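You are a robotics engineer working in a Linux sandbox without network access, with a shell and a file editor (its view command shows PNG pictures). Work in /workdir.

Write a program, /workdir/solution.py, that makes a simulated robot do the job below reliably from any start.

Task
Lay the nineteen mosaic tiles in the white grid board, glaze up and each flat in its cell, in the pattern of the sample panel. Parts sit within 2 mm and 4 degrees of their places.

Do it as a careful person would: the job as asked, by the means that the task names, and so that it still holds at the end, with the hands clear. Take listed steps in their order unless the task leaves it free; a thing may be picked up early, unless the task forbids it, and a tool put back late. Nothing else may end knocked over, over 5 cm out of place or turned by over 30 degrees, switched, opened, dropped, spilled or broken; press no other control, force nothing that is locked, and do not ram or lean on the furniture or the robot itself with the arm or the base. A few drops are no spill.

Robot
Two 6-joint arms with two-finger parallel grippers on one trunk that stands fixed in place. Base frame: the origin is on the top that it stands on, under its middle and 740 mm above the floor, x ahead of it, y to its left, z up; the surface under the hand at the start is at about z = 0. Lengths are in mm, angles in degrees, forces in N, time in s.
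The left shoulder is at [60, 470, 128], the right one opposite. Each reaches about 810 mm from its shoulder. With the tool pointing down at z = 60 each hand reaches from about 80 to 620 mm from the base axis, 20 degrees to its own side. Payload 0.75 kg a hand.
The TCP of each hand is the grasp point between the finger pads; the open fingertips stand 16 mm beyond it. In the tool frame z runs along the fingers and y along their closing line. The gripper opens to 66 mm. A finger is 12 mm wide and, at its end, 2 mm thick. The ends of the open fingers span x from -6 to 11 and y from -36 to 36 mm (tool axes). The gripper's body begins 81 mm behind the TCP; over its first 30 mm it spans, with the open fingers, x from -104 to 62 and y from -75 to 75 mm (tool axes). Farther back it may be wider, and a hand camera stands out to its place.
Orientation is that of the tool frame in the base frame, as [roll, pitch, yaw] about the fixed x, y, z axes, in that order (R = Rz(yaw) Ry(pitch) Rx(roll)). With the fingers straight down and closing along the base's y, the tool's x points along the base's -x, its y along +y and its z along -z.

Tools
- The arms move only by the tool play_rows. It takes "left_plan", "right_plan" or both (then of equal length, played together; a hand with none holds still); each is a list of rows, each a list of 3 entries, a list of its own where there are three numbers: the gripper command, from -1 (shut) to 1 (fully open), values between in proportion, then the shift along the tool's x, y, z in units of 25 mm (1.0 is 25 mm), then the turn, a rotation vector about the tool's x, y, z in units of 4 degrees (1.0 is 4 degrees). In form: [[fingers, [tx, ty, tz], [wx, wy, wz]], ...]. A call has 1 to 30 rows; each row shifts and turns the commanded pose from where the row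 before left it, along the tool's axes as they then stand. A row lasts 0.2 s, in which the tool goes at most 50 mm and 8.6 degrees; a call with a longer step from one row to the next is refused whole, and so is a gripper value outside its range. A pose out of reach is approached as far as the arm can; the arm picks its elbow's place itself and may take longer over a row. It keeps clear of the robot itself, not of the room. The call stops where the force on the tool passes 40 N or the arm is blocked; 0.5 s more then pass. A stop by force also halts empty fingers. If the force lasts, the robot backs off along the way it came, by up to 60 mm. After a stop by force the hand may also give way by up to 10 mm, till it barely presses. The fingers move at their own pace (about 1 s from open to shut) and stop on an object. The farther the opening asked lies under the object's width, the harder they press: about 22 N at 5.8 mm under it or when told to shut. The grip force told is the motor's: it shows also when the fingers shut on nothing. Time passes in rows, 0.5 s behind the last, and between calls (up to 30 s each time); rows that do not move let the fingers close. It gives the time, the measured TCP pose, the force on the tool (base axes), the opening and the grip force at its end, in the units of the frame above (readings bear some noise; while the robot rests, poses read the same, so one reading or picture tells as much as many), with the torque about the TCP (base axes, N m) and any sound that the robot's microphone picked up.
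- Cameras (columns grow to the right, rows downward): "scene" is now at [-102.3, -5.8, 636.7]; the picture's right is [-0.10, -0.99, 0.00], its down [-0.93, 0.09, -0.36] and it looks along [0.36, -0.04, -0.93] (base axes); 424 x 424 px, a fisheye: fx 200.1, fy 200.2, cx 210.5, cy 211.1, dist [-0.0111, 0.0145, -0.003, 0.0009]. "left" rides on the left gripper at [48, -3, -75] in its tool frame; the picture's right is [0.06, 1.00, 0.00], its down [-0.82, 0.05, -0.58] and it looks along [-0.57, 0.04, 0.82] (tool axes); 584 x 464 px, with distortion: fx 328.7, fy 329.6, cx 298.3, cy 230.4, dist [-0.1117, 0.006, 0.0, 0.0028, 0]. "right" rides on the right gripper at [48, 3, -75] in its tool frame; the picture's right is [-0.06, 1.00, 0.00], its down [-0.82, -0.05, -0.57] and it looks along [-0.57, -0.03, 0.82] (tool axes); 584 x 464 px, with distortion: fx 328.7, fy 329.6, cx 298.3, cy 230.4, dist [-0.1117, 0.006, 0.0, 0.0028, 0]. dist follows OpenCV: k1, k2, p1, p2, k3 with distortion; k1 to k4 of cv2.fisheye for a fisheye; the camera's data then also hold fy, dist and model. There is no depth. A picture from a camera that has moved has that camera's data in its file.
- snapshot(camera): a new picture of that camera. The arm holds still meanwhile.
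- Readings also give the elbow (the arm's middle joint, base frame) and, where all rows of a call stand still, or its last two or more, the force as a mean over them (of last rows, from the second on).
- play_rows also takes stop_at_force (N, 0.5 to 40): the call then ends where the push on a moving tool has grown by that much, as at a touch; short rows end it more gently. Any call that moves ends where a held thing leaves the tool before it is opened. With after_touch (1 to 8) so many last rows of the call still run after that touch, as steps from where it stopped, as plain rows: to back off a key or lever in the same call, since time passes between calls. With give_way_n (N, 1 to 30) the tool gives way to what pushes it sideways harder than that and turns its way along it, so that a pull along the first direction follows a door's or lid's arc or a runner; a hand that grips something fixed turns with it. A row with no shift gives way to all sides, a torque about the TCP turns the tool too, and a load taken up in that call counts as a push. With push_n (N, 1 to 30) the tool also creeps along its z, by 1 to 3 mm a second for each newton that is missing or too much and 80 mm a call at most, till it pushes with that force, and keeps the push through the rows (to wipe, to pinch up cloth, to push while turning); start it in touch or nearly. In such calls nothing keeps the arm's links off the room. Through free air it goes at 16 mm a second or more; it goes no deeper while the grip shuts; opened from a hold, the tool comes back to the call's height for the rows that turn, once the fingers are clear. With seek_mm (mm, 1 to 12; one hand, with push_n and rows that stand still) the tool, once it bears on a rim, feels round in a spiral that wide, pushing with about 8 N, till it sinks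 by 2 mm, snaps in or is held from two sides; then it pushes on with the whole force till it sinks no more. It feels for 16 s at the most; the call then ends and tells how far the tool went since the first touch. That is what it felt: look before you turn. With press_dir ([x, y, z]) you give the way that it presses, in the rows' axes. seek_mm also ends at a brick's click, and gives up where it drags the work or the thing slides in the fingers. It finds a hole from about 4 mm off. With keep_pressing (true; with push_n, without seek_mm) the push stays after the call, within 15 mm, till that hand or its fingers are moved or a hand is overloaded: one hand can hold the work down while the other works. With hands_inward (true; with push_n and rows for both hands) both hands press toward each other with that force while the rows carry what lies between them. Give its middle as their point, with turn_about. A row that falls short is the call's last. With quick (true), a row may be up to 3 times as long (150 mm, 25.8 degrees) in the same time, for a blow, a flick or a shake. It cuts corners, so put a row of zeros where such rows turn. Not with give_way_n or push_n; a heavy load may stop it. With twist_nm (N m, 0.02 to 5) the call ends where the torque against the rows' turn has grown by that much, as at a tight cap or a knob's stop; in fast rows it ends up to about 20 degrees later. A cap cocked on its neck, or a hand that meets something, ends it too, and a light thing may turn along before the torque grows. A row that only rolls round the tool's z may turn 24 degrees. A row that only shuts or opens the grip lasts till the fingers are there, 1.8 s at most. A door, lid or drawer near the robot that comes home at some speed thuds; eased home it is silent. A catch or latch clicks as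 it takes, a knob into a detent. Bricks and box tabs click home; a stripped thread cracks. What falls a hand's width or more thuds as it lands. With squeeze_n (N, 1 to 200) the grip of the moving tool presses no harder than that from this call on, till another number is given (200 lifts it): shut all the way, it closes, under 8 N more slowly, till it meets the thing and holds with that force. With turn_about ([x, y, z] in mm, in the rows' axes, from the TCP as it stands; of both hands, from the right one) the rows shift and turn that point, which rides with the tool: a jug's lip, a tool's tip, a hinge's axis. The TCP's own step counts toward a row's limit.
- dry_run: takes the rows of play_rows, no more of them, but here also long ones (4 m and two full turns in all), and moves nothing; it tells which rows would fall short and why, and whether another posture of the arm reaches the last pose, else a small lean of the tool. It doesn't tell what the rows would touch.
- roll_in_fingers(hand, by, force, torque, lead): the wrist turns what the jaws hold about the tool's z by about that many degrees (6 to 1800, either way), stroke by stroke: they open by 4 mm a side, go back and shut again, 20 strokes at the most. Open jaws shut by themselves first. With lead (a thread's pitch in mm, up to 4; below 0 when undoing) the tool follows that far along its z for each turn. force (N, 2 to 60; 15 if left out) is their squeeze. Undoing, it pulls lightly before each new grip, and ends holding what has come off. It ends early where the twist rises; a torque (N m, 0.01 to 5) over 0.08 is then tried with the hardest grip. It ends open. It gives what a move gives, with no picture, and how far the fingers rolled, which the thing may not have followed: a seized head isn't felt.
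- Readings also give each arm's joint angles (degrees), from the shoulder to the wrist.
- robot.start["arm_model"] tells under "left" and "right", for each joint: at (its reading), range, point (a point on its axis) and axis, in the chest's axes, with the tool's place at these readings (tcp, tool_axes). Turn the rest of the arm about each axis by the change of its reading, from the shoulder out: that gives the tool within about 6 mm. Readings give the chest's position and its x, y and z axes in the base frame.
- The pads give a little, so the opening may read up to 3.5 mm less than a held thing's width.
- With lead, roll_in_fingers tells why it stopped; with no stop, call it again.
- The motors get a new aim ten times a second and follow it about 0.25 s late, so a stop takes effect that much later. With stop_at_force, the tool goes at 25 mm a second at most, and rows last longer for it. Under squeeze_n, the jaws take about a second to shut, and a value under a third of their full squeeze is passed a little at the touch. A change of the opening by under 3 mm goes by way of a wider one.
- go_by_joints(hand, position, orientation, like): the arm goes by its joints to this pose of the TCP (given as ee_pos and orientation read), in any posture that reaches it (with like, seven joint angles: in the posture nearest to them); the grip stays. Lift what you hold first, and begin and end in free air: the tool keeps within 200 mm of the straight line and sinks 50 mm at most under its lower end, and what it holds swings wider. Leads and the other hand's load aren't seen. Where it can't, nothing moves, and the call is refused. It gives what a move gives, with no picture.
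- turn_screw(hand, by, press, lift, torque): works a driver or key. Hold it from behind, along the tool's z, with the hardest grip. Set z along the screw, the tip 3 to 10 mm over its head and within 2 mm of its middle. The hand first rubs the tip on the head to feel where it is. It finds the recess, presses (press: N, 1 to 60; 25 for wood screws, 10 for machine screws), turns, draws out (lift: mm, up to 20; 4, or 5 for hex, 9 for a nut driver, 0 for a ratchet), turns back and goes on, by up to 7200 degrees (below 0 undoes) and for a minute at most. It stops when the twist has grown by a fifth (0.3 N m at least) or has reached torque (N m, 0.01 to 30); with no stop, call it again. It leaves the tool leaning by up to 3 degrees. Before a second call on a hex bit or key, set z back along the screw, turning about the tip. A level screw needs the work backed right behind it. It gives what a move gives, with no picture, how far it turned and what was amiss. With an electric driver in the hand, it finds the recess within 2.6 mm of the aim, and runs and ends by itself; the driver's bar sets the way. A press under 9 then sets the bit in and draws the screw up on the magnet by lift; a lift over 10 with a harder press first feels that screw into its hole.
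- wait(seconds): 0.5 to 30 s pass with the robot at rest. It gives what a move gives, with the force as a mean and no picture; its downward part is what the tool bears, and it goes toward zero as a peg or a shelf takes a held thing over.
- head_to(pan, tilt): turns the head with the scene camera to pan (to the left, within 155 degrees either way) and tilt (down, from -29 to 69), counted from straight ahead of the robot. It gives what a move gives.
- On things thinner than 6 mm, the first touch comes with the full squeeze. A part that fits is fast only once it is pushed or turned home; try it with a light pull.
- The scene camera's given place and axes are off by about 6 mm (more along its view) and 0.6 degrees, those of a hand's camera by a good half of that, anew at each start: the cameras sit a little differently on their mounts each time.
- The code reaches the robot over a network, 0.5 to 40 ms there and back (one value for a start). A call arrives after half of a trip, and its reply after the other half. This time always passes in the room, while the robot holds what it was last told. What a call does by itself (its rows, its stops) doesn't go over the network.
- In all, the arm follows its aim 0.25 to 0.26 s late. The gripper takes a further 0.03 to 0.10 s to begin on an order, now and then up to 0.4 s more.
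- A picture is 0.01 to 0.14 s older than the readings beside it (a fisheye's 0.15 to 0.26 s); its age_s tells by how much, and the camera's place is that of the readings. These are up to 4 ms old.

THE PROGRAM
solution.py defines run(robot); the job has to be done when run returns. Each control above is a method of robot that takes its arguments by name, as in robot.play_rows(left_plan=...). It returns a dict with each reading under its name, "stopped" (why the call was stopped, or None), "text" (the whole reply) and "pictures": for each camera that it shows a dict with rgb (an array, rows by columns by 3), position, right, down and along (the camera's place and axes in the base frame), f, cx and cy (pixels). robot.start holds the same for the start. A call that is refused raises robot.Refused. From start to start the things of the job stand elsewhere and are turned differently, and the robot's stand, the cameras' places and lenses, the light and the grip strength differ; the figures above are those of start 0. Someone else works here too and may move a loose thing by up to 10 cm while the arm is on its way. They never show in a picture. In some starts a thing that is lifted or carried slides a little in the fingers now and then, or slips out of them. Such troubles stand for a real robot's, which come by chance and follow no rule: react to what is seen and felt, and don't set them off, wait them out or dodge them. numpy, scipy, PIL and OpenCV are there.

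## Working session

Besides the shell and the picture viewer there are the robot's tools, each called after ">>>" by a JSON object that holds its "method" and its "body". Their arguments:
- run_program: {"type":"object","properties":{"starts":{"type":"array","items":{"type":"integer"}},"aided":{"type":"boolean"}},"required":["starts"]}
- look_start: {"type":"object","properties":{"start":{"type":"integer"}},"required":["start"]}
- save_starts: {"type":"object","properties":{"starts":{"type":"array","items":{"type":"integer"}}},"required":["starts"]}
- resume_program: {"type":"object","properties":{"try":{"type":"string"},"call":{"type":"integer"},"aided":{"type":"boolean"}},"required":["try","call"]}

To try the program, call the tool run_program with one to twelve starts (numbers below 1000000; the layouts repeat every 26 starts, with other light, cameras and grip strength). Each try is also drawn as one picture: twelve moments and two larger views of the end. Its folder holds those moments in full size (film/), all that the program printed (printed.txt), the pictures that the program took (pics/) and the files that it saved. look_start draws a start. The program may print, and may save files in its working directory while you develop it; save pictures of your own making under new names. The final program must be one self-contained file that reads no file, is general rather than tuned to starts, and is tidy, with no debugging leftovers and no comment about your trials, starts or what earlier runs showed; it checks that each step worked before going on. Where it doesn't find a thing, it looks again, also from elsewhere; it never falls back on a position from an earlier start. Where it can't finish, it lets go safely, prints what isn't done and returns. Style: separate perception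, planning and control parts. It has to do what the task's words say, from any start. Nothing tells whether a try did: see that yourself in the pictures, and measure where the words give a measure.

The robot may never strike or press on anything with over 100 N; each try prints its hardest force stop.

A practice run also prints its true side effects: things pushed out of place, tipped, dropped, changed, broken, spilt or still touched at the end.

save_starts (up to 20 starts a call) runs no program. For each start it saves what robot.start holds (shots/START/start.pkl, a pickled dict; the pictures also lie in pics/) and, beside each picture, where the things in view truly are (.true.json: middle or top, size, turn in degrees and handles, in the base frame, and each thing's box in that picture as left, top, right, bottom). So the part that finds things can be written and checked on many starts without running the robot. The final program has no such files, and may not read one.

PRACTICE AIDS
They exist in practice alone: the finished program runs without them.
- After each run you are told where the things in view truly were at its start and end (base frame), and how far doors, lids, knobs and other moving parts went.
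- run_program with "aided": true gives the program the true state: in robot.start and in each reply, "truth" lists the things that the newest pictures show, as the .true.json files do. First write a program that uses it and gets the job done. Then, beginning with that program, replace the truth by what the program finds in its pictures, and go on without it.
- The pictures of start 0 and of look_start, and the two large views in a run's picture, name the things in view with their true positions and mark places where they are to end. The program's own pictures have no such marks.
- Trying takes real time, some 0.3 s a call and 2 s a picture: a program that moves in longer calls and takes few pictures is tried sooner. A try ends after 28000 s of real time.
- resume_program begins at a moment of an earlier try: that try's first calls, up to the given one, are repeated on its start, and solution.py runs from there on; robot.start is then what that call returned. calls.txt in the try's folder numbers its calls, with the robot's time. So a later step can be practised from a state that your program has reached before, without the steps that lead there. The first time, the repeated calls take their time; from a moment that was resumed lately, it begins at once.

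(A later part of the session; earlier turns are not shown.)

>>> {"method": "run_program", "body": {"starts": [130,131,135]}}

```text
start 130: the program ran to its end; ended at 1046 s after 643 calls; force stops 0; side effects: none; picture: runs/041_start130/film.png
truly, at the start (base frame, mm): grid board middle [363.0, 96.0, 10.0], turned -90.0 degrees; mosaic tile middle [450.0, -285.0, 20.0], turned 26.0 degrees; mosaic tile middle [274.0, 511.0, 20.0], turned -168.0 degrees; mosaic tile middle [556.0, 303.0, 5.0], turned -69.0 degrees; mosaic tile middle [554.0, -252.0, 20.0], turned -143.0 degrees; mosaic tile middle [336.0, 413.0, 20.0], turned 125.0 degrees; mosaic tile middle [372.0, 287.0, 20.0], turned -94.0 degrees; mosaic tile middle [290.0, -226.0, 20.0], turned -149.0 degrees; mosaic tile middle [419.0, -381.0, 14.0], turned -134.0 degrees; mosaic tile middle [544.0, -139.0, 20.0], turned -98.0 degrees; mosaic tile middle [191.0, 350.0, 5.0], turned -136.0 degrees; mosaic tile middle [247.0, -123.0, 20.0], turned -176.0 degrees; mosaic tile middle [624.0, -150.0, 5.0], turned -161.0 degrees; mosaic tile middle [193.0, -259.0, 5.0], turned -139.0 degrees; mosaic tile middle [303.0, -403.0, 5.0], turned -36.0 degrees; mosaic tile middle [457.0, 418.0, 20.0], turned -97.0 degrees
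truly, at the end (base frame, mm): grid board middle [363.0, 96.0, 10.0], turned -90.0 degrees; mosaic tile middle [268.0, 41.0, 21.0], turned 30.0 degrees; mosaic tile middle [411.0, 180.0, 21.0], turned 150.0 degrees; mosaic tile middle [267.0, 151.0, 21.0], turned 89.0 degrees; mosaic tile middle [267.0, 96.0, 21.0], turned -30.0 degrees; mosaic tile middle [315.0, 124.0, 21.0], turned 150.0 degrees; mosaic tile middle [316.0, 69.0, 21.0], turned 150.0 degrees; mosaic tile middle [458.0, 96.0, 21.0], turned 90.0 degrees; mosaic tile middle [363.0, -13.0, 21.0], turned 150.0 degrees; mosaic tile middle [363.0, 152.0, 21.0], turned 30.0 degrees; mosaic tile middle [363.0, 97.0, 21.0], turned -90.0 degrees; mosaic tile middle [410.0, 69.0, 21.0], turned -150.0 degrees; mosaic tile middle [459.0, 152.0, 21.0], turned 150.0 degrees; mosaic tile middle [315.0, 14.0, 21.0], turned 149.0 degrees; mosaic tile middle [362.0, 41.0, 21.0], turned -30.0 degrees; mosaic tile middle [410.0, 124.0, 21.0], turned 90.0 degrees
All 19 tiles lie flat in their cells.

start 131: the program ran to its end; ended at 1078 s after 678 calls; force stops 0; side effects: none; picture: runs/041_start131/film.png
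truly, at the start (base frame, mm): grid board middle [313.0, 93.0, 10.0], turned -90.0 degrees; mosaic tile middle [455.0, -371.0, 14.0], turned 79.0 degrees; mosaic tile middle [275.0, 569.0, 15.0], turned -116.0 degrees; mosaic tile middle [485.0, 435.0, 5.0], turned -10.0 degrees; mosaic tile middle [189.0, -108.0, 20.0], turned 76.0 degrees; mosaic tile middle [259.0, 410.0, 20.0], turned -121.0 degrees; mosaic tile middle [385.0, 297.0, 20.0], turned 28.0 degrees; mosaic tile middle [286.0, -407.0, 5.0], turned -95.0 degrees; mosaic tile middle [271.0, -131.0, 20.0], turned 16.0 degrees; mosaic tile middle [489.0, 350.0, 5.0], turned -114.0 degrees; mosaic tile middle [541.0, -250.0, 20.0], turned 143.0 degrees; mosaic tile middle [150.0, 336.0, 5.0], turned -47.0 degrees; mosaic tile middle [142.0, -293.0, 5.0], turned 86.0 degrees; mosaic tile middle [561.0, -114.0, 14.0], turned -171.0 degrees; mosaic tile middle [414.0, -260.0, 20.0], turned -153.0 degrees; mosaic tile middle [181.0, 577.0, 13.0], turned 77.0 degrees
truly, at the end (base frame, mm): grid board middle [313.0, 93.0, 10.0], turned -90.0 degrees; mosaic tile middle [313.0, -18.0, 21.0], turned -30.0 degrees; mosaic tile middle [265.0, 176.0, 21.0], turned -30.0 degrees; mosaic tile middle [409.0, 148.0, 21.0], turned -30.0 degrees; mosaic tile middle [408.0, 92.0, 21.0], turned -30.0 degrees; mosaic tile middle [313.0, 148.0, 21.0], turned -151.0 degrees; mosaic tile middle [265.0, 120.0, 21.0], turned -31.0 degrees; mosaic tile middle [361.0, 10.0, 21.0], turned 30.0 degrees; mosaic tile middle [408.0, 37.0, 21.0], turned 30.0 degrees; mosaic tile middle [361.0, 121.0, 21.0], turned 150.0 degrees; mosaic tile middle [313.0, 93.0, 21.0], turned -90.0 degrees; mosaic tile middle [312.0, 37.0, 21.0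], turned -30.0 degrees; mosaic tile middle [217.0, 37.0, 21.0], turned 149.0 degrees; mosaic tile middle [265.0, 9.0, 21.0], turned 150.0 degrees; mosaic tile middle [360.0, 65.0, 21.0], turned 149.0 degrees; mosaic tile middle [265.0, 66.0, 21.0], turned 30.0 degrees
All 19 tiles lie flat in their cells.

start 135: the program ran to its end; ended at 984 s after 642 calls; force stops 0; side effects: none; picture: runs/041_start135/film.png
truly, at the start (base frame, mm): grid board middle [321.0, 35.0, 10.0], turned -94.0 degrees; mosaic tile middle [284.0, -447.0, 20.0], turned 25.0 degrees; mosaic tile middle [195.0, 503.0, 5.0], turned -121.0 degrees; mosaic tile middle [489.0, 270.0, 20.0], turned 5.0 degrees; mosaic tile middle [300.0, -314.0, 20.0], turned -180.0 degrees; mosaic tile middle [410.0, 322.0, 20.0], turned 4.0 degrees; mosaic tile middle [529.0, 403.0, 5.0], turned -75.0 degrees; mosaic tile middle [390.0, -420.0, 20.0], turned 63.0 degrees; mosaic tile middle [559.0, -367.0, 20.0], turned 93.0 degrees; mosaic tile middle [234.0, 345.0, 20.0], turned -98.0 degrees; mosaic tile middle [607.0, -241.0, 15.0], turned 125.0 degrees; mosaic tile middle [585.0, 310.0, 5.0], turned 93.0 degrees; mosaic tile middle [285.0, -233.0, 20.0], turned -92.0 degrees; mosaic tile middle [533.0, -452.0, 15.0], turned -116.0 degrees; mosaic tile middle [206.0, -279.0, 5.0], turned 160.0 degrees; mosaic tile middle [333.0, 532.0, 5.0], turned -89.0 degrees
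truly, at the end (base frame, mm): grid board middle [321.0, 35.0, 10.0], turned -94.0 degrees; mosaic tile middle [314.0, -75.0, 21.0], turned 27.0 degrees; mosaic tile middle [373.0, 115.0, 21.0], turned 146.0 degrees; mosaic tile middle [228.0, 96.0, 21.0], turned -34.0 degrees; mosaic tile middle [225.0, 41.0, 21.0], turned -34.0 degrees; mosaic tile middle [272.0, 11.0, 21.0], turned 26.0 degrees; mosaic tile middle [274.0, 66.0, 21.0], turned -154.0 degrees; mosaic tile middle [268.0, -45.0, 21.0], turned 86.0 degrees; mosaic tile middle [412.0, -26.0, 21.0], turned 26.0 degrees; mosaic tile middle [370.0, 60.0, 21.0], turned 86.0 degrees; mosaic tile middle [320.0, 35.0, 21.0], turned 87.0 degrees; mosaic tile middle [366.0, 4.0, 21.0], turned -94.0 degrees; mosaic tile middle [420.0, 84.0, 21.0], turned 26.0 degrees; mosaic tile middle [363.0, -51.0, 21.0], turned -153.0 degrees; mosaic tile middle [317.0, -20.0, 21.0], turned -154.0 degrees; mosaic tile middle [324.0, 91.0, 21.0], turned -34.0 degrees
All 19 tiles lie flat in their cells.
```

```bash
cd /workdir && cp -r src src_v10 && cat dev/ends.py dev/sum.sh && dev/sum.sh 041 | cut -c1-200; rm -f v/a.png; python3 dev/ends.py 033 041
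```

```text
import cv2,glob,sys,numpy as np,re
sys.path.insert(0,'dev'); from mont import mont
ds=sorted(sum((glob.glob(f'runs/{r}_start*') for r in sys.argv[1:]),[]),key=lambda d:(d[:8],int(d.split('start')[1])))
ims=[]
for d in ds:
    im=cv2.imread(sorted(glob.glob(d+'/film/*.png'))[-1]); ims.append(im[70:270,215:385])
mont(ims,'v/a.png',min(len(ims),6 if len(ims)>8 else 4),1.6 if len(ims)>8 else 2.0,[d[5:] for d in ds])
#!/bin/bash
# setbacks per try
for d in runs/$1_start*; do echo "== ${d#runs/} $(grep -E '^\[[0-9]+\] END' $d/out.txt) nudges $(grep -c NUDGED $d/out.txt) relays $(grep -c 'cell None' $d/out.txt) searches $(grep -c searched $d/out.txt)"
grep -E '^\[[0-9]+\] (SETBACK|REFUSED|CRASH)' $d/out.txt | sed -E 's/^\[([0-9]+)\] (SETBACK )?/\1 /' | awk '{c=$1; $1=""; k=substr($0,1,90); if(!(k in a)) o[n++]=k; a[k]=a[k]" "c} END{for(i=0;i<n;i++) print "   " o[i] ":" a[o[i]]}'; done
== 041_start130 [643] END 19 639 s real 95 s cpu nudges 0 relays 1 searches 2
    a tile can't be made out from close by: 176
    a tile is no longer where it was: 179
== 041_start131 [678] END 19 674 s real 106 s cpu nudges 0 relays 0 searches 1
    lay: the right arm was stopped: stopped in row 8 (right hand): the held thing left the to: 533
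    the right arm was stopped: stopped in row 8 (right hand): the held thing left the tool; t: 533
== 041_start135 [642] END 19 622 s real 103 s cpu nudges 0 relays 0 searches 1
```

>>> {"method": "run_program", "body": {"starts": [137,138,139,140,141,142,143,144,145,146,147,148]}}

```text
start 137: the program ran to its end; ended at 1103 s after 670 calls; force stops 0; side effects: none; picture: runs/042_start137/film.png
truly, at the start (base frame, mm): grid board middle [337.0, 96.0, 10.0], turned -92.0 degrees; mosaic tile middle [283.0, -313.0, 20.0], turned -100.0 degrees; mosaic tile middle [193.0, 507.0, 5.0], turned 45.0 degrees; mosaic tile middle [593.0, 320.0, 5.0], turned -172.0 degrees; mosaic tile middle [356.0, -113.0, 20.0], turned -53.0 degrees; mosaic tile middle [208.0, 331.0, 5.0], turned 114.0 degrees; mosaic tile middle [411.0, -234.0, 20.0], turned -117.0 degrees; mosaic tile middle [214.0, -136.0, 14.0], turned 126.0 degrees; mosaic tile middle [323.0, 377.0, 20.0], turned 121.0 degrees; mosaic tile middle [584.0, -170.0, 20.0], turned -17.0 degrees; mosaic tile middle [264.0, -406.0, 5.0], turned -59.0 degrees; mosaic tile middle [414.0, -328.0, 20.0], turned 58.0 degrees; mosaic tile middle [541.0, -266.0, 20.0], turned -124.0 degrees; mosaic tile middle [277.0, 562.0, 16.0], turned 90.0 degrees; mosaic tile middle [191.0, -276.0, 5.0], turned 115.0 degrees; mosaic tile middle [511.0, 319.0, 18.0], turned 84.0 degrees
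truly, at the end (base frame, mm): grid board middle [337.0, 96.0, 10.0], turned -92.0 degrees; mosaic tile middle [239.0, 44.0, 21.0], turned -32.0 degrees; mosaic tile middle [433.0, 92.0, 21.0], turned -152.0 degrees; mosaic tile middle [341.0, 207.0, 21.0], turned 88.0 degrees; mosaic tile middle [388.0, 177.0, 21.0], turned 148.0 degrees; mosaic tile middle [340.0, 152.0, 21.0], turned -92.0 degrees; mosaic tile middle [288.0, 71.0, 21.0], turned 88.0 degrees; mosaic tile middle [242.0, 100.0, 21.0], turned 28.0 degrees; mosaic tile middle [333.0, -14.0, 21.0], turned -32.0 degrees; mosaic tile middle [385.0, 122.0, 21.0], turned 88.0 degrees; mosaic tile middle [337.0, 96.0, 21.0], turned 88.0 degrees; mosaic tile middle [291.0, 125.0, 21.0], turned 28.0 degrees; mosaic tile middle [431.0, 37.0, 21.0], turned 88.0 degrees; mosaic tile middle [382.0, 12.0, 21.0], turned -152.0 degrees; mosaic tile middle [335.0, 41.0, 21.0], turned -32.0 degrees; mosaic tile middle [383.0, 67.0, 21.0], turned 28.0 degrees
All 19 tiles lie flat in their cells.

start 138: the program ran to its end; ended at 955 s after 629 calls; force stops 0; side effects: none; picture: runs/042_start138/film.png
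truly, at the start (base frame, mm): grid board middle [288.0, 37.0, 10.0], turned 97.0 degrees; mosaic tile middle [307.0, -278.0, 20.0], turned -104.0 degrees; mosaic tile middle [545.0, -377.0, 20.0], turned -170.0 degrees; mosaic tile middle [370.0, 368.0, 20.0], turned -88.0 degrees; mosaic tile middle [215.0, 283.0, 14.0], turned -123.0 degrees; mosaic tile middle [452.0, -455.0, 5.0], turned 147.0 degrees; mosaic tile middle [429.0, -269.0, 20.0], turned -177.0 degrees; mosaic tile middle [621.0, -249.0, 5.0], turned -20.0 degrees; mosaic tile middle [352.0, 263.0, 20.0], turned -59.0 degrees; mosaic tile middle [186.0, -272.0, 5.0], turned -106.0 degrees; mosaic tile middle [457.0, -363.0, 20.0], turned -96.0 degrees; mosaic tile middle [533.0, -261.0, 20.0], turned 180.0 degrees; mosaic tile middle [198.0, 407.0, 5.0], turned 168.0 degrees; mosaic tile middle [302.0, -452.0, 5.0], turned -101.0 degrees; mosaic tile middle [200.0, 495.0, 5.0], turned 14.0 degrees; mosaic tile middle [541.0, 368.0, 5.0], turned -12.0 degrees
truly, at the end (base frame, mm): grid board middle [288.0, 37.0, 10.0], turned 96.0 degrees; mosaic tile middle [200.0, -29.0, 21.0], turned -83.0 degrees; mosaic tile middle [327.0, 125.0, 21.0], turned -24.0 degrees; mosaic tile middle [275.0, 147.0, 21.0], turned 157.0 degrees; mosaic tile middle [192.0, 26.0, 21.0], turned 36.0 degrees; mosaic tile middle [332.0, 70.0, 21.0], turned -143.0 degrees; mosaic tile middle [338.0, 15.0, 21.0], turned -24.0 degrees; mosaic tile middle [250.0, -51.0, 21.0], turned 96.0 degrees; mosaic tile middle [389.0, -8.0, 21.0], turned 156.0 degrees; mosaic tile middle [282.0, 92.0, 21.0], turned 96.0 degrees; mosaic tile middle [288.0, 37.0, 21.0], turned 36.0 degrees; mosaic tile middle [237.0, 59.0, 21.0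], turned -85.0 degrees; mosaic tile middle [301.0, -73.0, 21.0], turned -143.0 degrees; mosaic tile middle [383.0, 48.0, 21.0], turned 96.0 degrees; mosaic tile middle [243.0, 4.0, 21.0], turned -144.0 degrees; mosaic tile middle [294.0, -18.0, 21.0], turned -144.0 degrees
All 19 tiles lie flat in their cells.

start 139: the program ran to its end; ended at 1195 s after 697 calls; force stops 0; side effects: none; picture: runs/042_start139/film.png
truly, at the start (base frame, mm): grid board middle [363.0, 96.0, 10.0], turned -90.0 degrees; mosaic tile middle [222.0, -164.0, 5.0], turned -13.0 degrees; mosaic tile middle [512.0, 548.0, 17.0], turned 127.0 degrees; mosaic tile middle [471.0, 333.0, 20.0], turned 86.0 degrees; mosaic tile middle [188.0, -336.0, 5.0], turned 159.0 degrees; mosaic tile middle [256.0, 601.0, 5.0], turned -109.0 degrees; mosaic tile middle [285.0, 416.0, 20.0], turned -84.0 degrees; mosaic tile middle [574.0, -338.0, 20.0], turned 6.0 degrees; mosaic tile middle [327.0, -141.0, 20.0], turned 66.0 degrees; mosaic tile middle [202.0, 409.0, 5.0], turned -4.0 degrees; mosaic tile middle [397.0, -301.0, 20.0], turned -157.0 degrees; mosaic tile middle [366.0, 315.0, 20.0], turned -39.0 degrees; mosaic tile middle [350.0, -403.0, 5.0], turned -126.0 degrees; mosaic tile middle [441.0, -402.0, 5.0], turned 162.0 degrees; mosaic tile middle [441.0, -168.0, 20.0], turned 8.0 degrees; mosaic tile middle [258.0, 488.0, 20.0], turned -81.0 degrees
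truly, at the end (base frame, mm): grid board middle [363.0, 96.0, 10.0], turned -90.0 degrees; mosaic tile middle [459.0, 41.0, 21.0], turned 31.0 degrees; mosaic tile middle [315.0, 179.0, 21.0], turned -30.0 degrees; mosaic tile middle [458.0, 152.0, 21.0], turned 150.0 degrees; mosaic tile middle [315.0, 14.0, 21.0], turned -30.0 degrees; mosaic tile middle [411.0, 69.0, 21.0], turned -90.0 degrees; mosaic tile middle [411.0, 124.0, 21.0], turned 150.0 degrees; mosaic tile middle [267.0, 96.0, 21.0], turned 150.0 degrees; mosaic tile middle [267.0, 152.0, 21.0], turned -151.0 degrees; mosaic tile middle [363.0, 42.0, 21.0], turned -30.0 degrees; mosaic tile middle [363.0, 96.0, 21.0], turned 150.0 degrees; mosaic tile middle [315.0, 125.0, 21.0], turned -30.0 degrees; mosaic tile middle [267.0, 41.0, 21.0], turned 91.0 degrees; mosaic tile middle [411.0, 13.0, 21.0], turned -30.0 degrees; mosaic tile middle [315.0, 69.0, 21.0], turned 150.0 degrees; mosaic tile middle [364.0, 152.0, 21.0], turned -150.0 degrees
All 19 tiles lie flat in their cells.

start 140: the program ran to its end; ended at 1047 s after 651 calls; force stops 0; side effects: none; picture: runs/042_start140/film.png
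truly, at the start (base frame, mm): grid board middle [344.0, 101.0, 10.0], turned -90.0 degrees; mosaic tile middle [245.0, -317.0, 20.0], turned -53.0 degrees; mosaic tile middle [554.0, 416.0, 5.0], turned -161.0 degrees; mosaic tile middle [349.0, -106.0, 20.0], turned 22.0 degrees; mosaic tile middle [370.0, 418.0, 20.0], turned -88.0 degrees; mosaic tile middle [405.0, 296.0, 20.0], turned -92.0 degrees; mosaic tile middle [204.0, -196.0, 5.0], turned -173.0 degrees; mosaic tile middle [424.0, -359.0, 20.0], turned 3.0 degrees; mosaic tile middle [188.0, 520.0, 5.0], turned 10.0 degrees; mosaic tile middle [540.0, -220.0, 20.0], turned 130.0 degrees; mosaic tile middle [186.0, 376.0, 5.0], turned -48.0 degrees; mosaic tile middle [312.0, -411.0, 5.0], turned 88.0 degrees; mosaic tile middle [563.0, -314.0, 20.0], turned 1.0 degrees; mosaic tile middle [370.0, -224.0, 20.0], turned 17.0 degrees; mosaic tile middle [283.0, -226.0, 20.0], turned -94.0 degrees; mosaic tile middle [536.0, 514.0, 5.0], turned 166.0 degrees
truly, at the end (base frame, mm): grid board middle [344.0, 101.0, 10.0], turned -90.0 degrees; mosaic tile middle [440.0, 46.0, 21.0], turned -150.0 degrees; mosaic tile middle [296.0, 184.0, 21.0], turned 89.0 degrees; mosaic tile middle [344.0, 212.0, 21.0], turned -90.0 degrees; mosaic tile middle [439.0, 101.0, 21.0], turned 30.0 degrees; mosaic tile middle [392.0, 129.0, 21.0], turned -90.0 degrees; mosaic tile middle [295.0, 129.0, 21.0], turned -150.0 degrees; mosaic tile middle [248.0, 101.0, 21.0], turned -150.0 degrees; mosaic tile middle [248.0, 47.0, 21.0], turned 90.0 degrees; mosaic tile middle [343.0, 47.0, 21.0], turned -150.0 degrees; mosaic tile middle [343.0, 102.0, 21.0], turned -150.0 degrees; mosaic tile middle [391.0, 74.0,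 21.0], turned -150.0 degrees; mosaic tile middle [344.0, -9.0, 21.0], turned 30.0 degrees; mosaic tile middle [392.0, 19.0, 21.0], turned 150.0 degrees; mosaic tile middle [295.0, 74.0, 21.0], turned 30.0 degrees; mosaic tile middle [344.0, 157.0, 21.0], turned 30.0 degrees
All 19 tiles lie flat in their cells.

start 141: the program ran to its end; ended at 965 s after 590 calls; force stops 0; side effects: none; picture: runs/042_start141/film.png
truly, at the start (base frame, mm): grid board middle [363.0, -4.0, 10.0], turned -90.0 degrees; mosaic tile middle [378.0, -505.0, 5.0], turned -163.0 degrees; mosaic tile middle [560.0, 334.0, 5.0], turned 147.0 degrees; mosaic tile middle [355.0, 387.0, 20.0], turned 163.0 degrees; mosaic tile middle [412.0, -232.0, 20.0], turned 35.0 degrees; mosaic tile middle [515.0, 438.0, 16.0], turned 88.0 degrees; mosaic tile middle [246.0, 230.0, 20.0], turned 151.0 degrees; mosaic tile middle [443.0, -329.0, 20.0], turned 158.0 degrees; mosaic tile middle [550.0, -307.0, 20.0], turned -73.0 degrees; mosaic tile middle [270.0, 487.0, 5.0], turned -145.0 degrees; mosaic tile middle [552.0, -397.0, 20.0], turned -13.0 degrees; mosaic tile middle [368.0, 215.0, 20.0], turned -84.0 degrees; mosaic tile middle [191.0, -397.0, 5.0], turned 40.0 degrees; mosaic tile middle [461.0, -475.0, 15.0], turned 5.0 degrees; mosaic tile middle [587.0, -215.0, 20.0], turned 93.0 degrees; mosaic tile middle [437.0, 405.0, 20.0], turned -168.0 degrees
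truly, at the end (base frame, mm): grid board middle [363.0, -4.0, 10.0], turned -90.0 degrees; mosaic tile middle [267.0, -60.0, 21.0], turned 150.0 degrees; mosaic tile middle [410.0, 79.0, 21.0], turned -30.0 degrees; mosaic tile middle [362.0, 107.0, 21.0], turned -150.0 degrees; mosaic tile middle [459.0, -4.0, 21.0], turned -30.0 degrees; mosaic tile middle [411.0, -31.0, 21.0], turned 31.0 degrees; mosaic tile middle [316.0, 24.0, 21.0], turned 30.0 degrees; mosaic tile middle [410.0, -87.0, 21.0], turned -90.0 degrees; mosaic tile middle [459.0, -59.0, 21.0], turned -90.0 degrees; mosaic tile middle [363.0, 52.0, 21.0], turned -150.0 degrees; mosaic tile middle [363.0, -3.0, 21.0], turned 30.0 degrees; mosaic tile middle [315.0, -31.0, 21.0], turned 30.0 degrees; mosaic tile middle [364.0, -114.0, 21.0], turned 30.0 degrees; mosaic tile middle [315.0, -87.0, 21.0], turned -90.0 degrees; mosaic tile middle [363.0, -59.0, 21.0], turned -149.0 degrees; mosaic tile middle [410.0, 24.0, 21.0], turned -90.0 degrees
All 19 tiles lie flat in their cells.

start 142: the program ran to its end; ended at 1055 s after 639 calls; force stops 0; side effects: none; picture: runs/042_start142/film.png
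truly, at the start (base frame, mm): grid board middle [333.0, 99.0, 10.0], turned -95.0 degrees; mosaic tile middle [405.0, -411.0, 5.0], turned 88.0 degrees; mosaic tile middle [395.0, 332.0, 20.0], turned 162.0 degrees; mosaic tile middle [258.0, -304.0, 20.0], turned 93.0 degrees; mosaic tile middle [601.0, -183.0, 14.0], turned 167.0 degrees; mosaic tile middle [330.0, -391.0, 16.0], turned -176.0 degrees; mosaic tile middle [192.0, 317.0, 5.0], turned -1.0 degrees; mosaic tile middle [480.0, -152.0, 20.0], turned -39.0 degrees; mosaic tile middle [242.0, -388.0, 15.0], turned -101.0 degrees; mosaic tile middle [438.0, -337.0, 20.0], turned -99.0 degrees; mosaic tile middle [384.0, -161.0, 20.0], turned -55.0 degrees; mosaic tile middle [276.0, -174.0, 20.0], turned -100.0 degrees; mosaic tile middle [242.0, 423.0, 20.0], turned -170.0 degrees; mosaic tile middle [576.0, 321.0, 5.0], turned -152.0 degrees; mosaic tile middle [544.0, -307.0, 20.0], turned -113.0 degrees; firing batt middle [399.0, -248.0, 8.0], turned -93.0 degrees
truly, at the end (base frame, mm): grid board middle [333.0, 99.0, 10.0], turned -95.0 degrees; mosaic tile middle [233.0, 53.0, 21.0], turned -35.0 degrees; mosaic tile middle [294.0, 185.0, 21.0], turned -95.0 degrees; mosaic tile middle [243.0, 162.0, 21.0], turned -35.0 degrees; mosaic tile middle [429.0, 90.0, 21.0], turned -155.0 degrees; mosaic tile middle [339.0, 153.0, 21.0], turned 145.0 degrees; mosaic tile middle [383.0, 122.0, 21.0], turned 85.0 degrees; mosaic tile middle [373.0, 11.0, 21.0], turned -156.0 degrees; mosaic tile middle [424.0, 35.0, 21.0], turned -35.0 degrees; mosaic tile middle [282.0, 76.0, 21.0], turned -35.0 degrees; mosaic tile middle [334.0, 98.0, 21.0], turned -95.0 degrees; mosaic tile middle [378.0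, 67.0, 21.0], turned 24.0 degrees; mosaic tile middle [322.0, -12.0, 21.0], turned -155.0 degrees; mosaic tile middle [278.0, 21.0, 21.0], turned 145.0 degrees; mosaic tile middle [328.0, 44.0, 21.0], turned 25.0 degrees; mosaic tile middle [288.0, 131.0, 21.0], turned 25.0 degrees
All 19 tiles lie flat in their cells.

start 143: the program ran to its end; ended at 1040 s after 650 calls; force stops 0; side effects: none; picture: runs/042_start143/film.png
truly, at the start (base frame, mm): grid board middle [336.0, 92.0, 10.0], turned -92.0 degrees; mosaic tile middle [441.0, -389.0, 16.0], turned -53.0 degrees; mosaic tile middle [553.0, 329.0, 5.0], turned -153.0 degrees; mosaic tile middle [192.0, -296.0, 5.0], turned -53.0 degrees; mosaic tile middle [208.0, 348.0, 13.0], turned -96.0 degrees; mosaic tile middle [283.0, 331.0, 20.0], turned -93.0 degrees; mosaic tile middle [402.0, -123.0, 20.0], turned -38.0 degrees; mosaic tile middle [594.0, -250.0, 20.0], turned 134.0 degrees; mosaic tile middle [191.0, 506.0, 5.0], turned 150.0 degrees; mosaic tile middle [627.0, -168.0, 20.0], turned 91.0 degrees; mosaic tile middle [299.0, -115.0, 20.0], turned 93.0 degrees; mosaic tile middle [227.0, -391.0, 5.0], turned -92.0 degrees; mosaic tile middle [503.0, -248.0, 20.0], turned -99.0 degrees; mosaic tile middle [411.0, -275.0, 20.0], turned 39.0 degrees; mosaic tile middle [561.0, 438.0, 5.0], turned 149.0 degrees; mosaic tile middle [561.0, -363.0, 20.0], turned -49.0 degrees
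truly, at the end (base frame, mm): grid board middle [336.0, 92.0, 10.0], turned -92.0 degrees; mosaic tile middle [430.0, 33.0, 21.0], turned 87.0 degrees; mosaic tile middle [388.0, 174.0, 21.0], turned -92.0 degrees; mosaic tile middle [243.0, 151.0, 21.0], turned 29.0 degrees; mosaic tile middle [432.0, 88.0, 21.0], turned 28.0 degrees; mosaic tile middle [385.0, 119.0, 21.0], turned -152.0 degrees; mosaic tile middle [289.0, 122.0, 21.0], turned -33.0 degrees; mosaic tile middle [241.0, 95.0, 21.0], turned -32.0 degrees; mosaic tile middle [332.0, -18.0, 21.0], turned -32.0 degrees; mosaic tile middle [335.0, 38.0, 21.0], turned 88.0 degrees; mosaic tile middle [336.0, 93.0, 21.0], turned 148.0 degrees; mosaic tile middle [339.0, 148.0, 21.0], turned -32.0 degrees; mosaic tile middle [434.0, 145.0, 21.0], turned -32.0 degrees; mosaic tile middle [286.0, 11.0, 21.0], turned 28.0 degrees; mosaic tile middle [383.0, 64.0, 21.0], turned -92.0 degrees; mosaic tile middle [287.0, 66.0, 21.0], turned -92.0 degrees
All 19 tiles lie flat in their cells.

start 144: the program ran to its end; ended at 1052 s after 648 calls; force stops 0; side effects: none; picture: runs/042_start144/film.png
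truly, at the start (base frame, mm): grid board middle [359.0, 89.0, 10.0], turned -93.0 degrees; mosaic tile middle [228.0, -314.0, 17.0], turned -171.0 degrees; mosaic tile middle [515.0, 475.0, 16.0], turned 136.0 degrees; mosaic tile middle [589.0, 350.0, 5.0], turned 0.0 degrees; mosaic tile middle [502.0, -382.0, 14.0], turned -108.0 degrees; mosaic tile middle [229.0, 300.0, 18.0], turned 100.0 degrees; mosaic tile middle [292.0, -389.0, 5.0], turned -95.0 degrees; mosaic tile middle [433.0, -165.0, 20.0], turned -111.0 degrees; mosaic tile middle [534.0, -188.0, 20.0], turned 105.0 degrees; mosaic tile middle [325.0, -138.0, 20.0], turned 159.0 degrees; mosaic tile middle [517.0, -291.0, 20.0], turned 71.0 degrees; mosaic tile middle [637.0, -121.0, 5.0], turned -92.0 degrees; mosaic tile middle [490.0, 578.0, 13.0], turned 53.0 degrees; mosaic tile middle [409.0, -297.0, 20.0], turned -92.0 degrees; mosaic tile middle [304.0, 597.0, 5.0], turned -144.0 degrees; mosaic tile middle [406.0, -405.0, 5.0], turned -53.0 degrees
truly, at the end (base frame, mm): grid board middle [359.0, 89.0, 10.0], turned -93.0 degrees; mosaic tile middle [352.0, -21.0, 21.0], turned 88.0 degrees; mosaic tile middle [412.0, 169.0, 21.0], turned 87.0 degrees; mosaic tile middle [267.0, 149.0, 21.0], turned 147.0 degrees; mosaic tile middle [454.0, 83.0, 21.0], turned 27.0 degrees; mosaic tile middle [362.0, 144.0, 21.0], turned 27.0 degrees; mosaic tile middle [309.0, 64.0, 21.0], turned 27.0 degrees; mosaic tile middle [402.0, 4.0, 21.0], turned -153.0 degrees; mosaic tile middle [260.0, 39.0, 21.0], turned 26.0 degrees; mosaic tile middle [404.0, 59.0, 21.0], turned -153.0 degrees; mosaic tile middle [358.0, 89.0, 21.0], turned -93.0 degrees; mosaic tile middle [312.0, 119.0, 21.0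], turned 86.0 degrees; mosaic tile middle [458.0, 138.0, 21.0], turned 147.0 degrees; mosaic tile middle [264.0, 94.0, 21.0], turned -153.0 degrees; mosaic tile middle [355.0, 34.0, 21.0], turned -153.0 degrees; mosaic tile middle [408.0, 113.0, 21.0], turned 87.0 degrees
All 19 tiles lie flat in their cells.

start 145: the program ran to its end; ended at 1026 s after 646 calls; force stops 0; side effects: none; picture: runs/042_start145/film.png
truly, at the start (base frame, mm): grid board middle [357.0, 101.0, 10.0], turned -91.0 degrees; mosaic tile middle [245.0, -344.0, 20.0], turned 135.0 degrees; mosaic tile middle [457.0, 344.0, 20.0], turned 102.0 degrees; mosaic tile middle [558.0, 359.0, 5.0], turned -101.0 degrees; mosaic tile middle [394.0, -124.0, 20.0], turned -145.0 degrees; mosaic tile middle [481.0, 601.0, 5.0], turned 96.0 degrees; mosaic tile middle [186.0, 344.0, 5.0], turned -103.0 degrees; mosaic tile middle [187.0, -101.0, 5.0], turned -84.0 degrees; mosaic tile middle [460.0, -231.0, 20.0], turned 137.0 degrees; mosaic tile middle [483.0, 503.0, 20.0], turned 52.0 degrees; mosaic tile middle [509.0, -144.0, 20.0], turned -173.0 degrees; mosaic tile middle [221.0, 517.0, 15.0], turned -120.0 degrees; mosaic tile middle [334.0, -405.0, 5.0], turned 110.0 degrees; mosaic tile middle [509.0, -318.0, 20.0], turned -2.0 degrees; mosaic tile middle [565.0, -228.0, 20.0], turned 18.0 degrees; mosaic tile middle [337.0, 567.0, 15.0], turned -2.0 degrees
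truly, at the end (base frame, mm): grid board middle [357.0, 101.0, 10.0], turned -91.0 degrees; mosaic tile middle [355.0, -9.0, 21.0], turned 90.0 degrees; mosaic tile middle [406.0, 184.0, 21.0], turned -31.0 degrees; mosaic tile middle [262.0, 157.0, 21.0], turned 30.0 degrees; mosaic tile middle [453.0, 100.0, 21.0], turned -151.0 degrees; mosaic tile middle [358.0, 157.0, 21.0], turned 149.0 degrees; mosaic tile middle [309.0, 74.0, 21.0], turned -91.0 degrees; mosaic tile middle [261.0, 103.0, 21.0], turned 89.0 degrees; mosaic tile middle [454.0, 155.0, 21.0], turned 89.0 degrees; mosaic tile middle [309.0, 130.0, 21.0], turned 29.0 degrees; mosaic tile middle [356.0, 102.0, 21.0], turned 149.0 degrees; mosaic tile middle [403.0, 73.0, 21.0], turned 89.0 degrees; mosaic tile middle [452.0, 44.0, 21.0], turned -151.0 degrees; mosaic tile middle [404.0, 18.0, 21.0], turned 149.0 degrees; mosaic tile middle [356.0, 47.0, 21.0], turned -30.0 degrees; mosaic tile middle [405.0, 128.0, 21.0], turned 29.0 degrees
All 19 tiles lie flat in their cells.

start 146: the program ran to its end; ended at 973 s after 597 calls; force stops 0; side effects: none; picture: runs/042_start146/film.png
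truly, at the start (base frame, mm): grid board middle [308.0, 77.0, 10.0], turned -6.0 degrees; mosaic tile middle [196.0, -384.0, 16.0], turned 44.0 degrees; mosaic tile middle [484.0, 530.0, 20.0], turned -106.0 degrees; mosaic tile middle [567.0, 360.0, 5.0], turned 134.0 degrees; mosaic tile middle [225.0, -299.0, 20.0], turned -78.0 degrees; mosaic tile middle [302.0, 593.0, 5.0], turned -138.0 degrees; mosaic tile middle [191.0, 389.0, 5.0], turned 58.0 degrees; mosaic tile middle [407.0, -429.0, 5.0], turned 176.0 degrees; mosaic tile middle [409.0, -262.0, 20.0], turned 27.0 degrees; mosaic tile middle [458.0, 447.0, 20.0], turned 162.0 degrees; mosaic tile middle [382.0, -154.0, 20.0], turned 26.0 degrees; mosaic tile middle [283.0, 505.0, 20.0], turned -91.0 degrees; mosaic tile middle [188.0, -206.0, 20.0], turned 130.0 degrees; mosaic tile middle [396.0, -349.0, 20.0], turned -161.0 degrees; mosaic tile middle [502.0, -247.0, 20.0], turned 141.0 degrees; mosaic tile middle [448.0, 319.0, 20.0], turned -19.0 degrees
truly, at the end (base frame, mm): grid board middle [309.0, 77.0, 10.0], turned -6.0 degrees; mosaic tile middle [353.0, -24.0, 21.0], turned -6.0 degrees; mosaic tile middle [319.0, 173.0, 21.0], turned -6.0 degrees; mosaic tile middle [374.0, 167.0, 21.0], turned -6.0 degrees; mosaic tile middle [221.0, 38.0, 21.0], turned -6.0 degrees; mosaic tile middle [286.0, 127.0, 21.0], turned -66.0 degrees; mosaic tile middle [363.0, 72.0, 21.0], turned 54.0 degrees; mosaic tile middle [299.0, -18.0, 21.0], turned -126.0 degrees; mosaic tile middle [419.0, 66.0, 21.0], turned -7.0 degrees; mosaic tile middle [341.0, 122.0, 21.0], turned 113.0 degrees; mosaic tile middle [309.0, 77.0, 21.0], turned 114.0 degrees; mosaic tile middle [330.0, 27.0, 21.0],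 turned 114.0 degrees; mosaic tile middle [199.0, 89.0, 21.0], turned -66.0 degrees; mosaic tile middle [386.0, 22.0, 21.0], turned 174.0 degrees; mosaic tile middle [276.0, 33.0, 21.0], turned -126.0 degrees; mosaic tile middle [253.0, 83.0, 21.0], turned 114.0 degrees
All 19 tiles lie flat in their cells.

start 147: the program ran to its end; ended at 1035 s after 637 calls; force stops 0; side effects: none; picture: runs/042_start147/film.png
truly, at the start (base frame, mm): grid board middle [257.0, 111.0, 10.0], turned 4.0 degrees; mosaic tile middle [193.0, -347.0, 20.0], turned -114.0 degrees; mosaic tile middle [486.0, 559.0, 16.0], turned 94.0 degrees; mosaic tile middle [225.0, 336.0, 20.0], turned -176.0 degrees; mosaic tile middle [319.0, -263.0, 20.0], turned -75.0 degrees; mosaic tile middle [290.0, 596.0, 5.0], turned -176.0 degrees; mosaic tile middle [139.0, 326.0, 5.0], turned -90.0 degrees; mosaic tile middle [350.0, -402.0, 5.0], turned 59.0 degrees; mosaic tile middle [531.0, -279.0, 20.0], turned 165.0 degrees; mosaic tile middle [519.0, -111.0, 20.0], turned -46.0 degrees; mosaic tile middle [213.0, -98.0, 20.0], turned 20.0 degrees; mosaic tile middle [410.0, -305.0, 20.0], turned -96.0 degrees; mosaic tile middle [418.0, -171.0, 20.0], turned -37.0 degrees; mosaic tile middle [524.0, 385.0, 5.0], turned 98.0 degrees; mosaic tile middle [193.0, -206.0, 20.0], turned -171.0 degrees; mosaic tile middle [218.0, 417.0, 20.0], turned -15.0 degrees
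truly, at the end (base frame, mm): grid board middle [257.0, 111.0, 10.0], turned 4.0 degrees; mosaic tile middle [209.0, 11.0, 21.0], turned 5.0 degrees; mosaic tile middle [336.0, 165.0, 21.0], turned -176.0 degrees; mosaic tile middle [305.0, 211.0, 21.0], turned 64.0 degrees; mosaic tile middle [344.0, 70.0, 21.0], turned -176.0 degrees; mosaic tile middle [281.0, 160.0, 21.0], turned -116.0 degrees; mosaic tile middle [289.0, 65.0, 21.0], turned -116.0 degrees; mosaic tile middle [264.0, 16.0, 21.0], turned -175.0 degrees; mosaic tile middle [319.0, 19.0, 21.0], turned -177.0 degrees; mosaic tile middle [312.0, 115.0, 21.0], turned -176.0 degrees; mosaic tile middle [257.0, 110.0, 21.0], turned -115.0 degrees; mosaic tile middle [226.0, 157.0, 21.0], turned 4.0 degrees; mosaic tile middle [367.0, 119.0, 21.0], turned -115.0 degrees; mosaic tile middle [178.0, 57.0, 21.0], turned 4.0 degrees; mosaic tile middle [233.0, 61.0, 21.0], turned 64.0 degrees; mosaic tile middle [203.0, 106.0, 21.0], turned -116.0 degrees
All 19 tiles lie flat in their cells.

start 148: the program ran to its end; ended at 970 s after 623 calls; force stops 0; side effects: none; picture: runs/042_start148/film.png
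truly, at the start (base frame, mm): grid board middle [363.0, 46.0, 10.0], turned -90.0 degrees; mosaic tile middle [354.0, -455.0, 5.0], turned 113.0 degrees; mosaic tile middle [457.0, 489.0, 20.0], turned 115.0 degrees; mosaic tile middle [236.0, 268.0, 20.0], turned 43.0 degrees; mosaic tile middle [371.0, -178.0, 20.0], turned -26.0 degrees; mosaic tile middle [274.0, 536.0, 5.0], turned 107.0 degrees; mosaic tile middle [361.0, 364.0, 20.0], turned -96.0 degrees; mosaic tile middle [193.0, -331.0, 5.0], turned -3.0 degrees; mosaic tile middle [242.0, -447.0, 5.0], turned -100.0 degrees; mosaic tile middle [184.0, 415.0, 5.0], turned 90.0 degrees; mosaic tile middle [452.0, -431.0, 14.0], turned -121.0 degrees; mosaic tile middle [479.0, 360.0, 20.0], turned 19.0 degrees; mosaic tile middle [193.0, -158.0, 5.0], turned -140.0 degrees; mosaic tile middle [544.0, -347.0, 20.0], turned -143.0 degrees; mosaic tile middle [267.0, -350.0, 20.0], turned 171.0 degrees; mosaic tile middle [565.0, 324.0, 5.0], turned 19.0 degrees
truly, at the end (base frame, mm): grid board middle [363.0, 46.0, 10.0], turned -90.0 degrees; mosaic tile middle [363.0, -64.0, 21.0], turned 29.0 degrees; mosaic tile middle [411.0, 129.0, 21.0], turned 30.0 degrees; mosaic tile middle [459.0, 102.0, 21.0], turned -30.0 degrees; mosaic tile middle [459.0, 46.0, 21.0], turned 90.0 degrees; mosaic tile middle [363.0, 101.0, 21.0], turned 150.0 degrees; mosaic tile middle [410.0, 74.0, 21.0], turned 149.0 degrees; mosaic tile middle [315.0, -37.0, 21.0], turned -30.0 degrees; mosaic tile middle [268.0, -9.0, 21.0], turned -30.0 degrees; mosaic tile middle [364.0, -9.0, 21.0], turned 150.0 degrees; mosaic tile middle [363.0, 46.0, 21.0], turned 30.0 degrees; mosaic tile middle [316.0, 73.0, 21.0],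 turned 90.0 degrees; mosaic tile middle [267.0, 101.0, 21.0], turned -29.0 degrees; mosaic tile middle [411.0, -37.0, 21.0], turned -90.0 degrees; mosaic tile middle [315.0, 19.0, 21.0], turned -150.0 degrees; mosaic tile middle [410.0, 18.0, 21.0], turned 90.0 degrees
All 19 tiles lie flat in their cells.
```

```bash
cd /workdir && dev/sum.sh 042 | cut -c1-200; grep -c JOINTS runs/042*/out.txt | tr '\n' ' '; mv v/a.png v/b.png; python3 dev/ends.py 042
```

```text
== 042_start137 [670] END 19 922 s real 116 s cpu nudges 0 relays 1 searches 1
    lay: a tile can't be laid the way it is held: 359 360 361
    a tile can't be laid the way it is held: 361
== 042_start138 [629] END 19 830 s real 108 s cpu nudges 0 relays 0 searches 2
    a tile is no longer where it was: 232
== 042_start139 [697] END 19 988 s real 138 s cpu nudges 0 relays 2 searches 1
    a tile can't be made out from close by: 182
    a tile is no longer where it was: 379
== 042_start140 [651] END 19 895 s real 124 s cpu nudges 0 relays 0 searches 1
    lay: the right arm was stopped: stopped in row 9 (right hand): the held thing left the to: 330
    the right arm was stopped: stopped in row 9 (right hand): the held thing left the tool; t: 330
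== 042_start141 [590] END 19 813 s real 109 s cpu nudges 0 relays 0 searches 1
== 042_start142 [639] END 19 914 s real 125 s cpu nudges 0 relays 1 searches 1
== 042_start143 [650] END 19 904 s real 121 s cpu nudges 0 relays 0 searches 1
    the fingers don't get down beside a tile: 320
    lay: a tile can't be laid the way it is held: 434 435 436
    a tile can't be laid the way it is held: 436
== 042_start144 [648] END 19 893 s real 112 s cpu nudges 0 relays 0 searches 2
    a tile can't be made out from close by: 306
    a tile is no longer where it was: 309
== 042_start145 [646] END 19 925 s real 142 s cpu nudges 1 relays 1 searches 2
    a tile can't be made out from close by: 408
    a tile is no longer where it was: 539
== 042_start146 [597] END 19 829 s real 104 s cpu nudges 0 relays 0 searches 1
    a tile can't be made out from close by: 179
    a tile is no longer where it was: 402
== 042_start147 [637] END 19 896 s real 119 s cpu nudges 0 relays 0 searches 1
    lay: the right arm was stopped: stopped in row 6 (right hand): the held thing left the to: 461
    the right arm was stopped: stopped in row 6 (right hand): the held thing left the tool; t: 461
== 042_start148 [623] END 19 826 s real 107 s cpu nudges 0 relays 0 searches 1
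    a tile can't be made out from close by: 428
    a tile is no longer where it was: 504
runs/042_start137/out.txt:4 runs/042_start138/out.txt:4 runs/042_start139/out.txt:4 runs/042_start140/out.txt:4 runs/042_start141/out.txt:4 runs/042_start142/out.txt:4 runs/042_start143/out.txt:4 runs/042_start144/out.txt:4 runs/042_start145/out.txt:4 runs/042_start146/out.txt:4 runs/042_start147/out.txt:4 runs/042_start148/out.txt:4 
```

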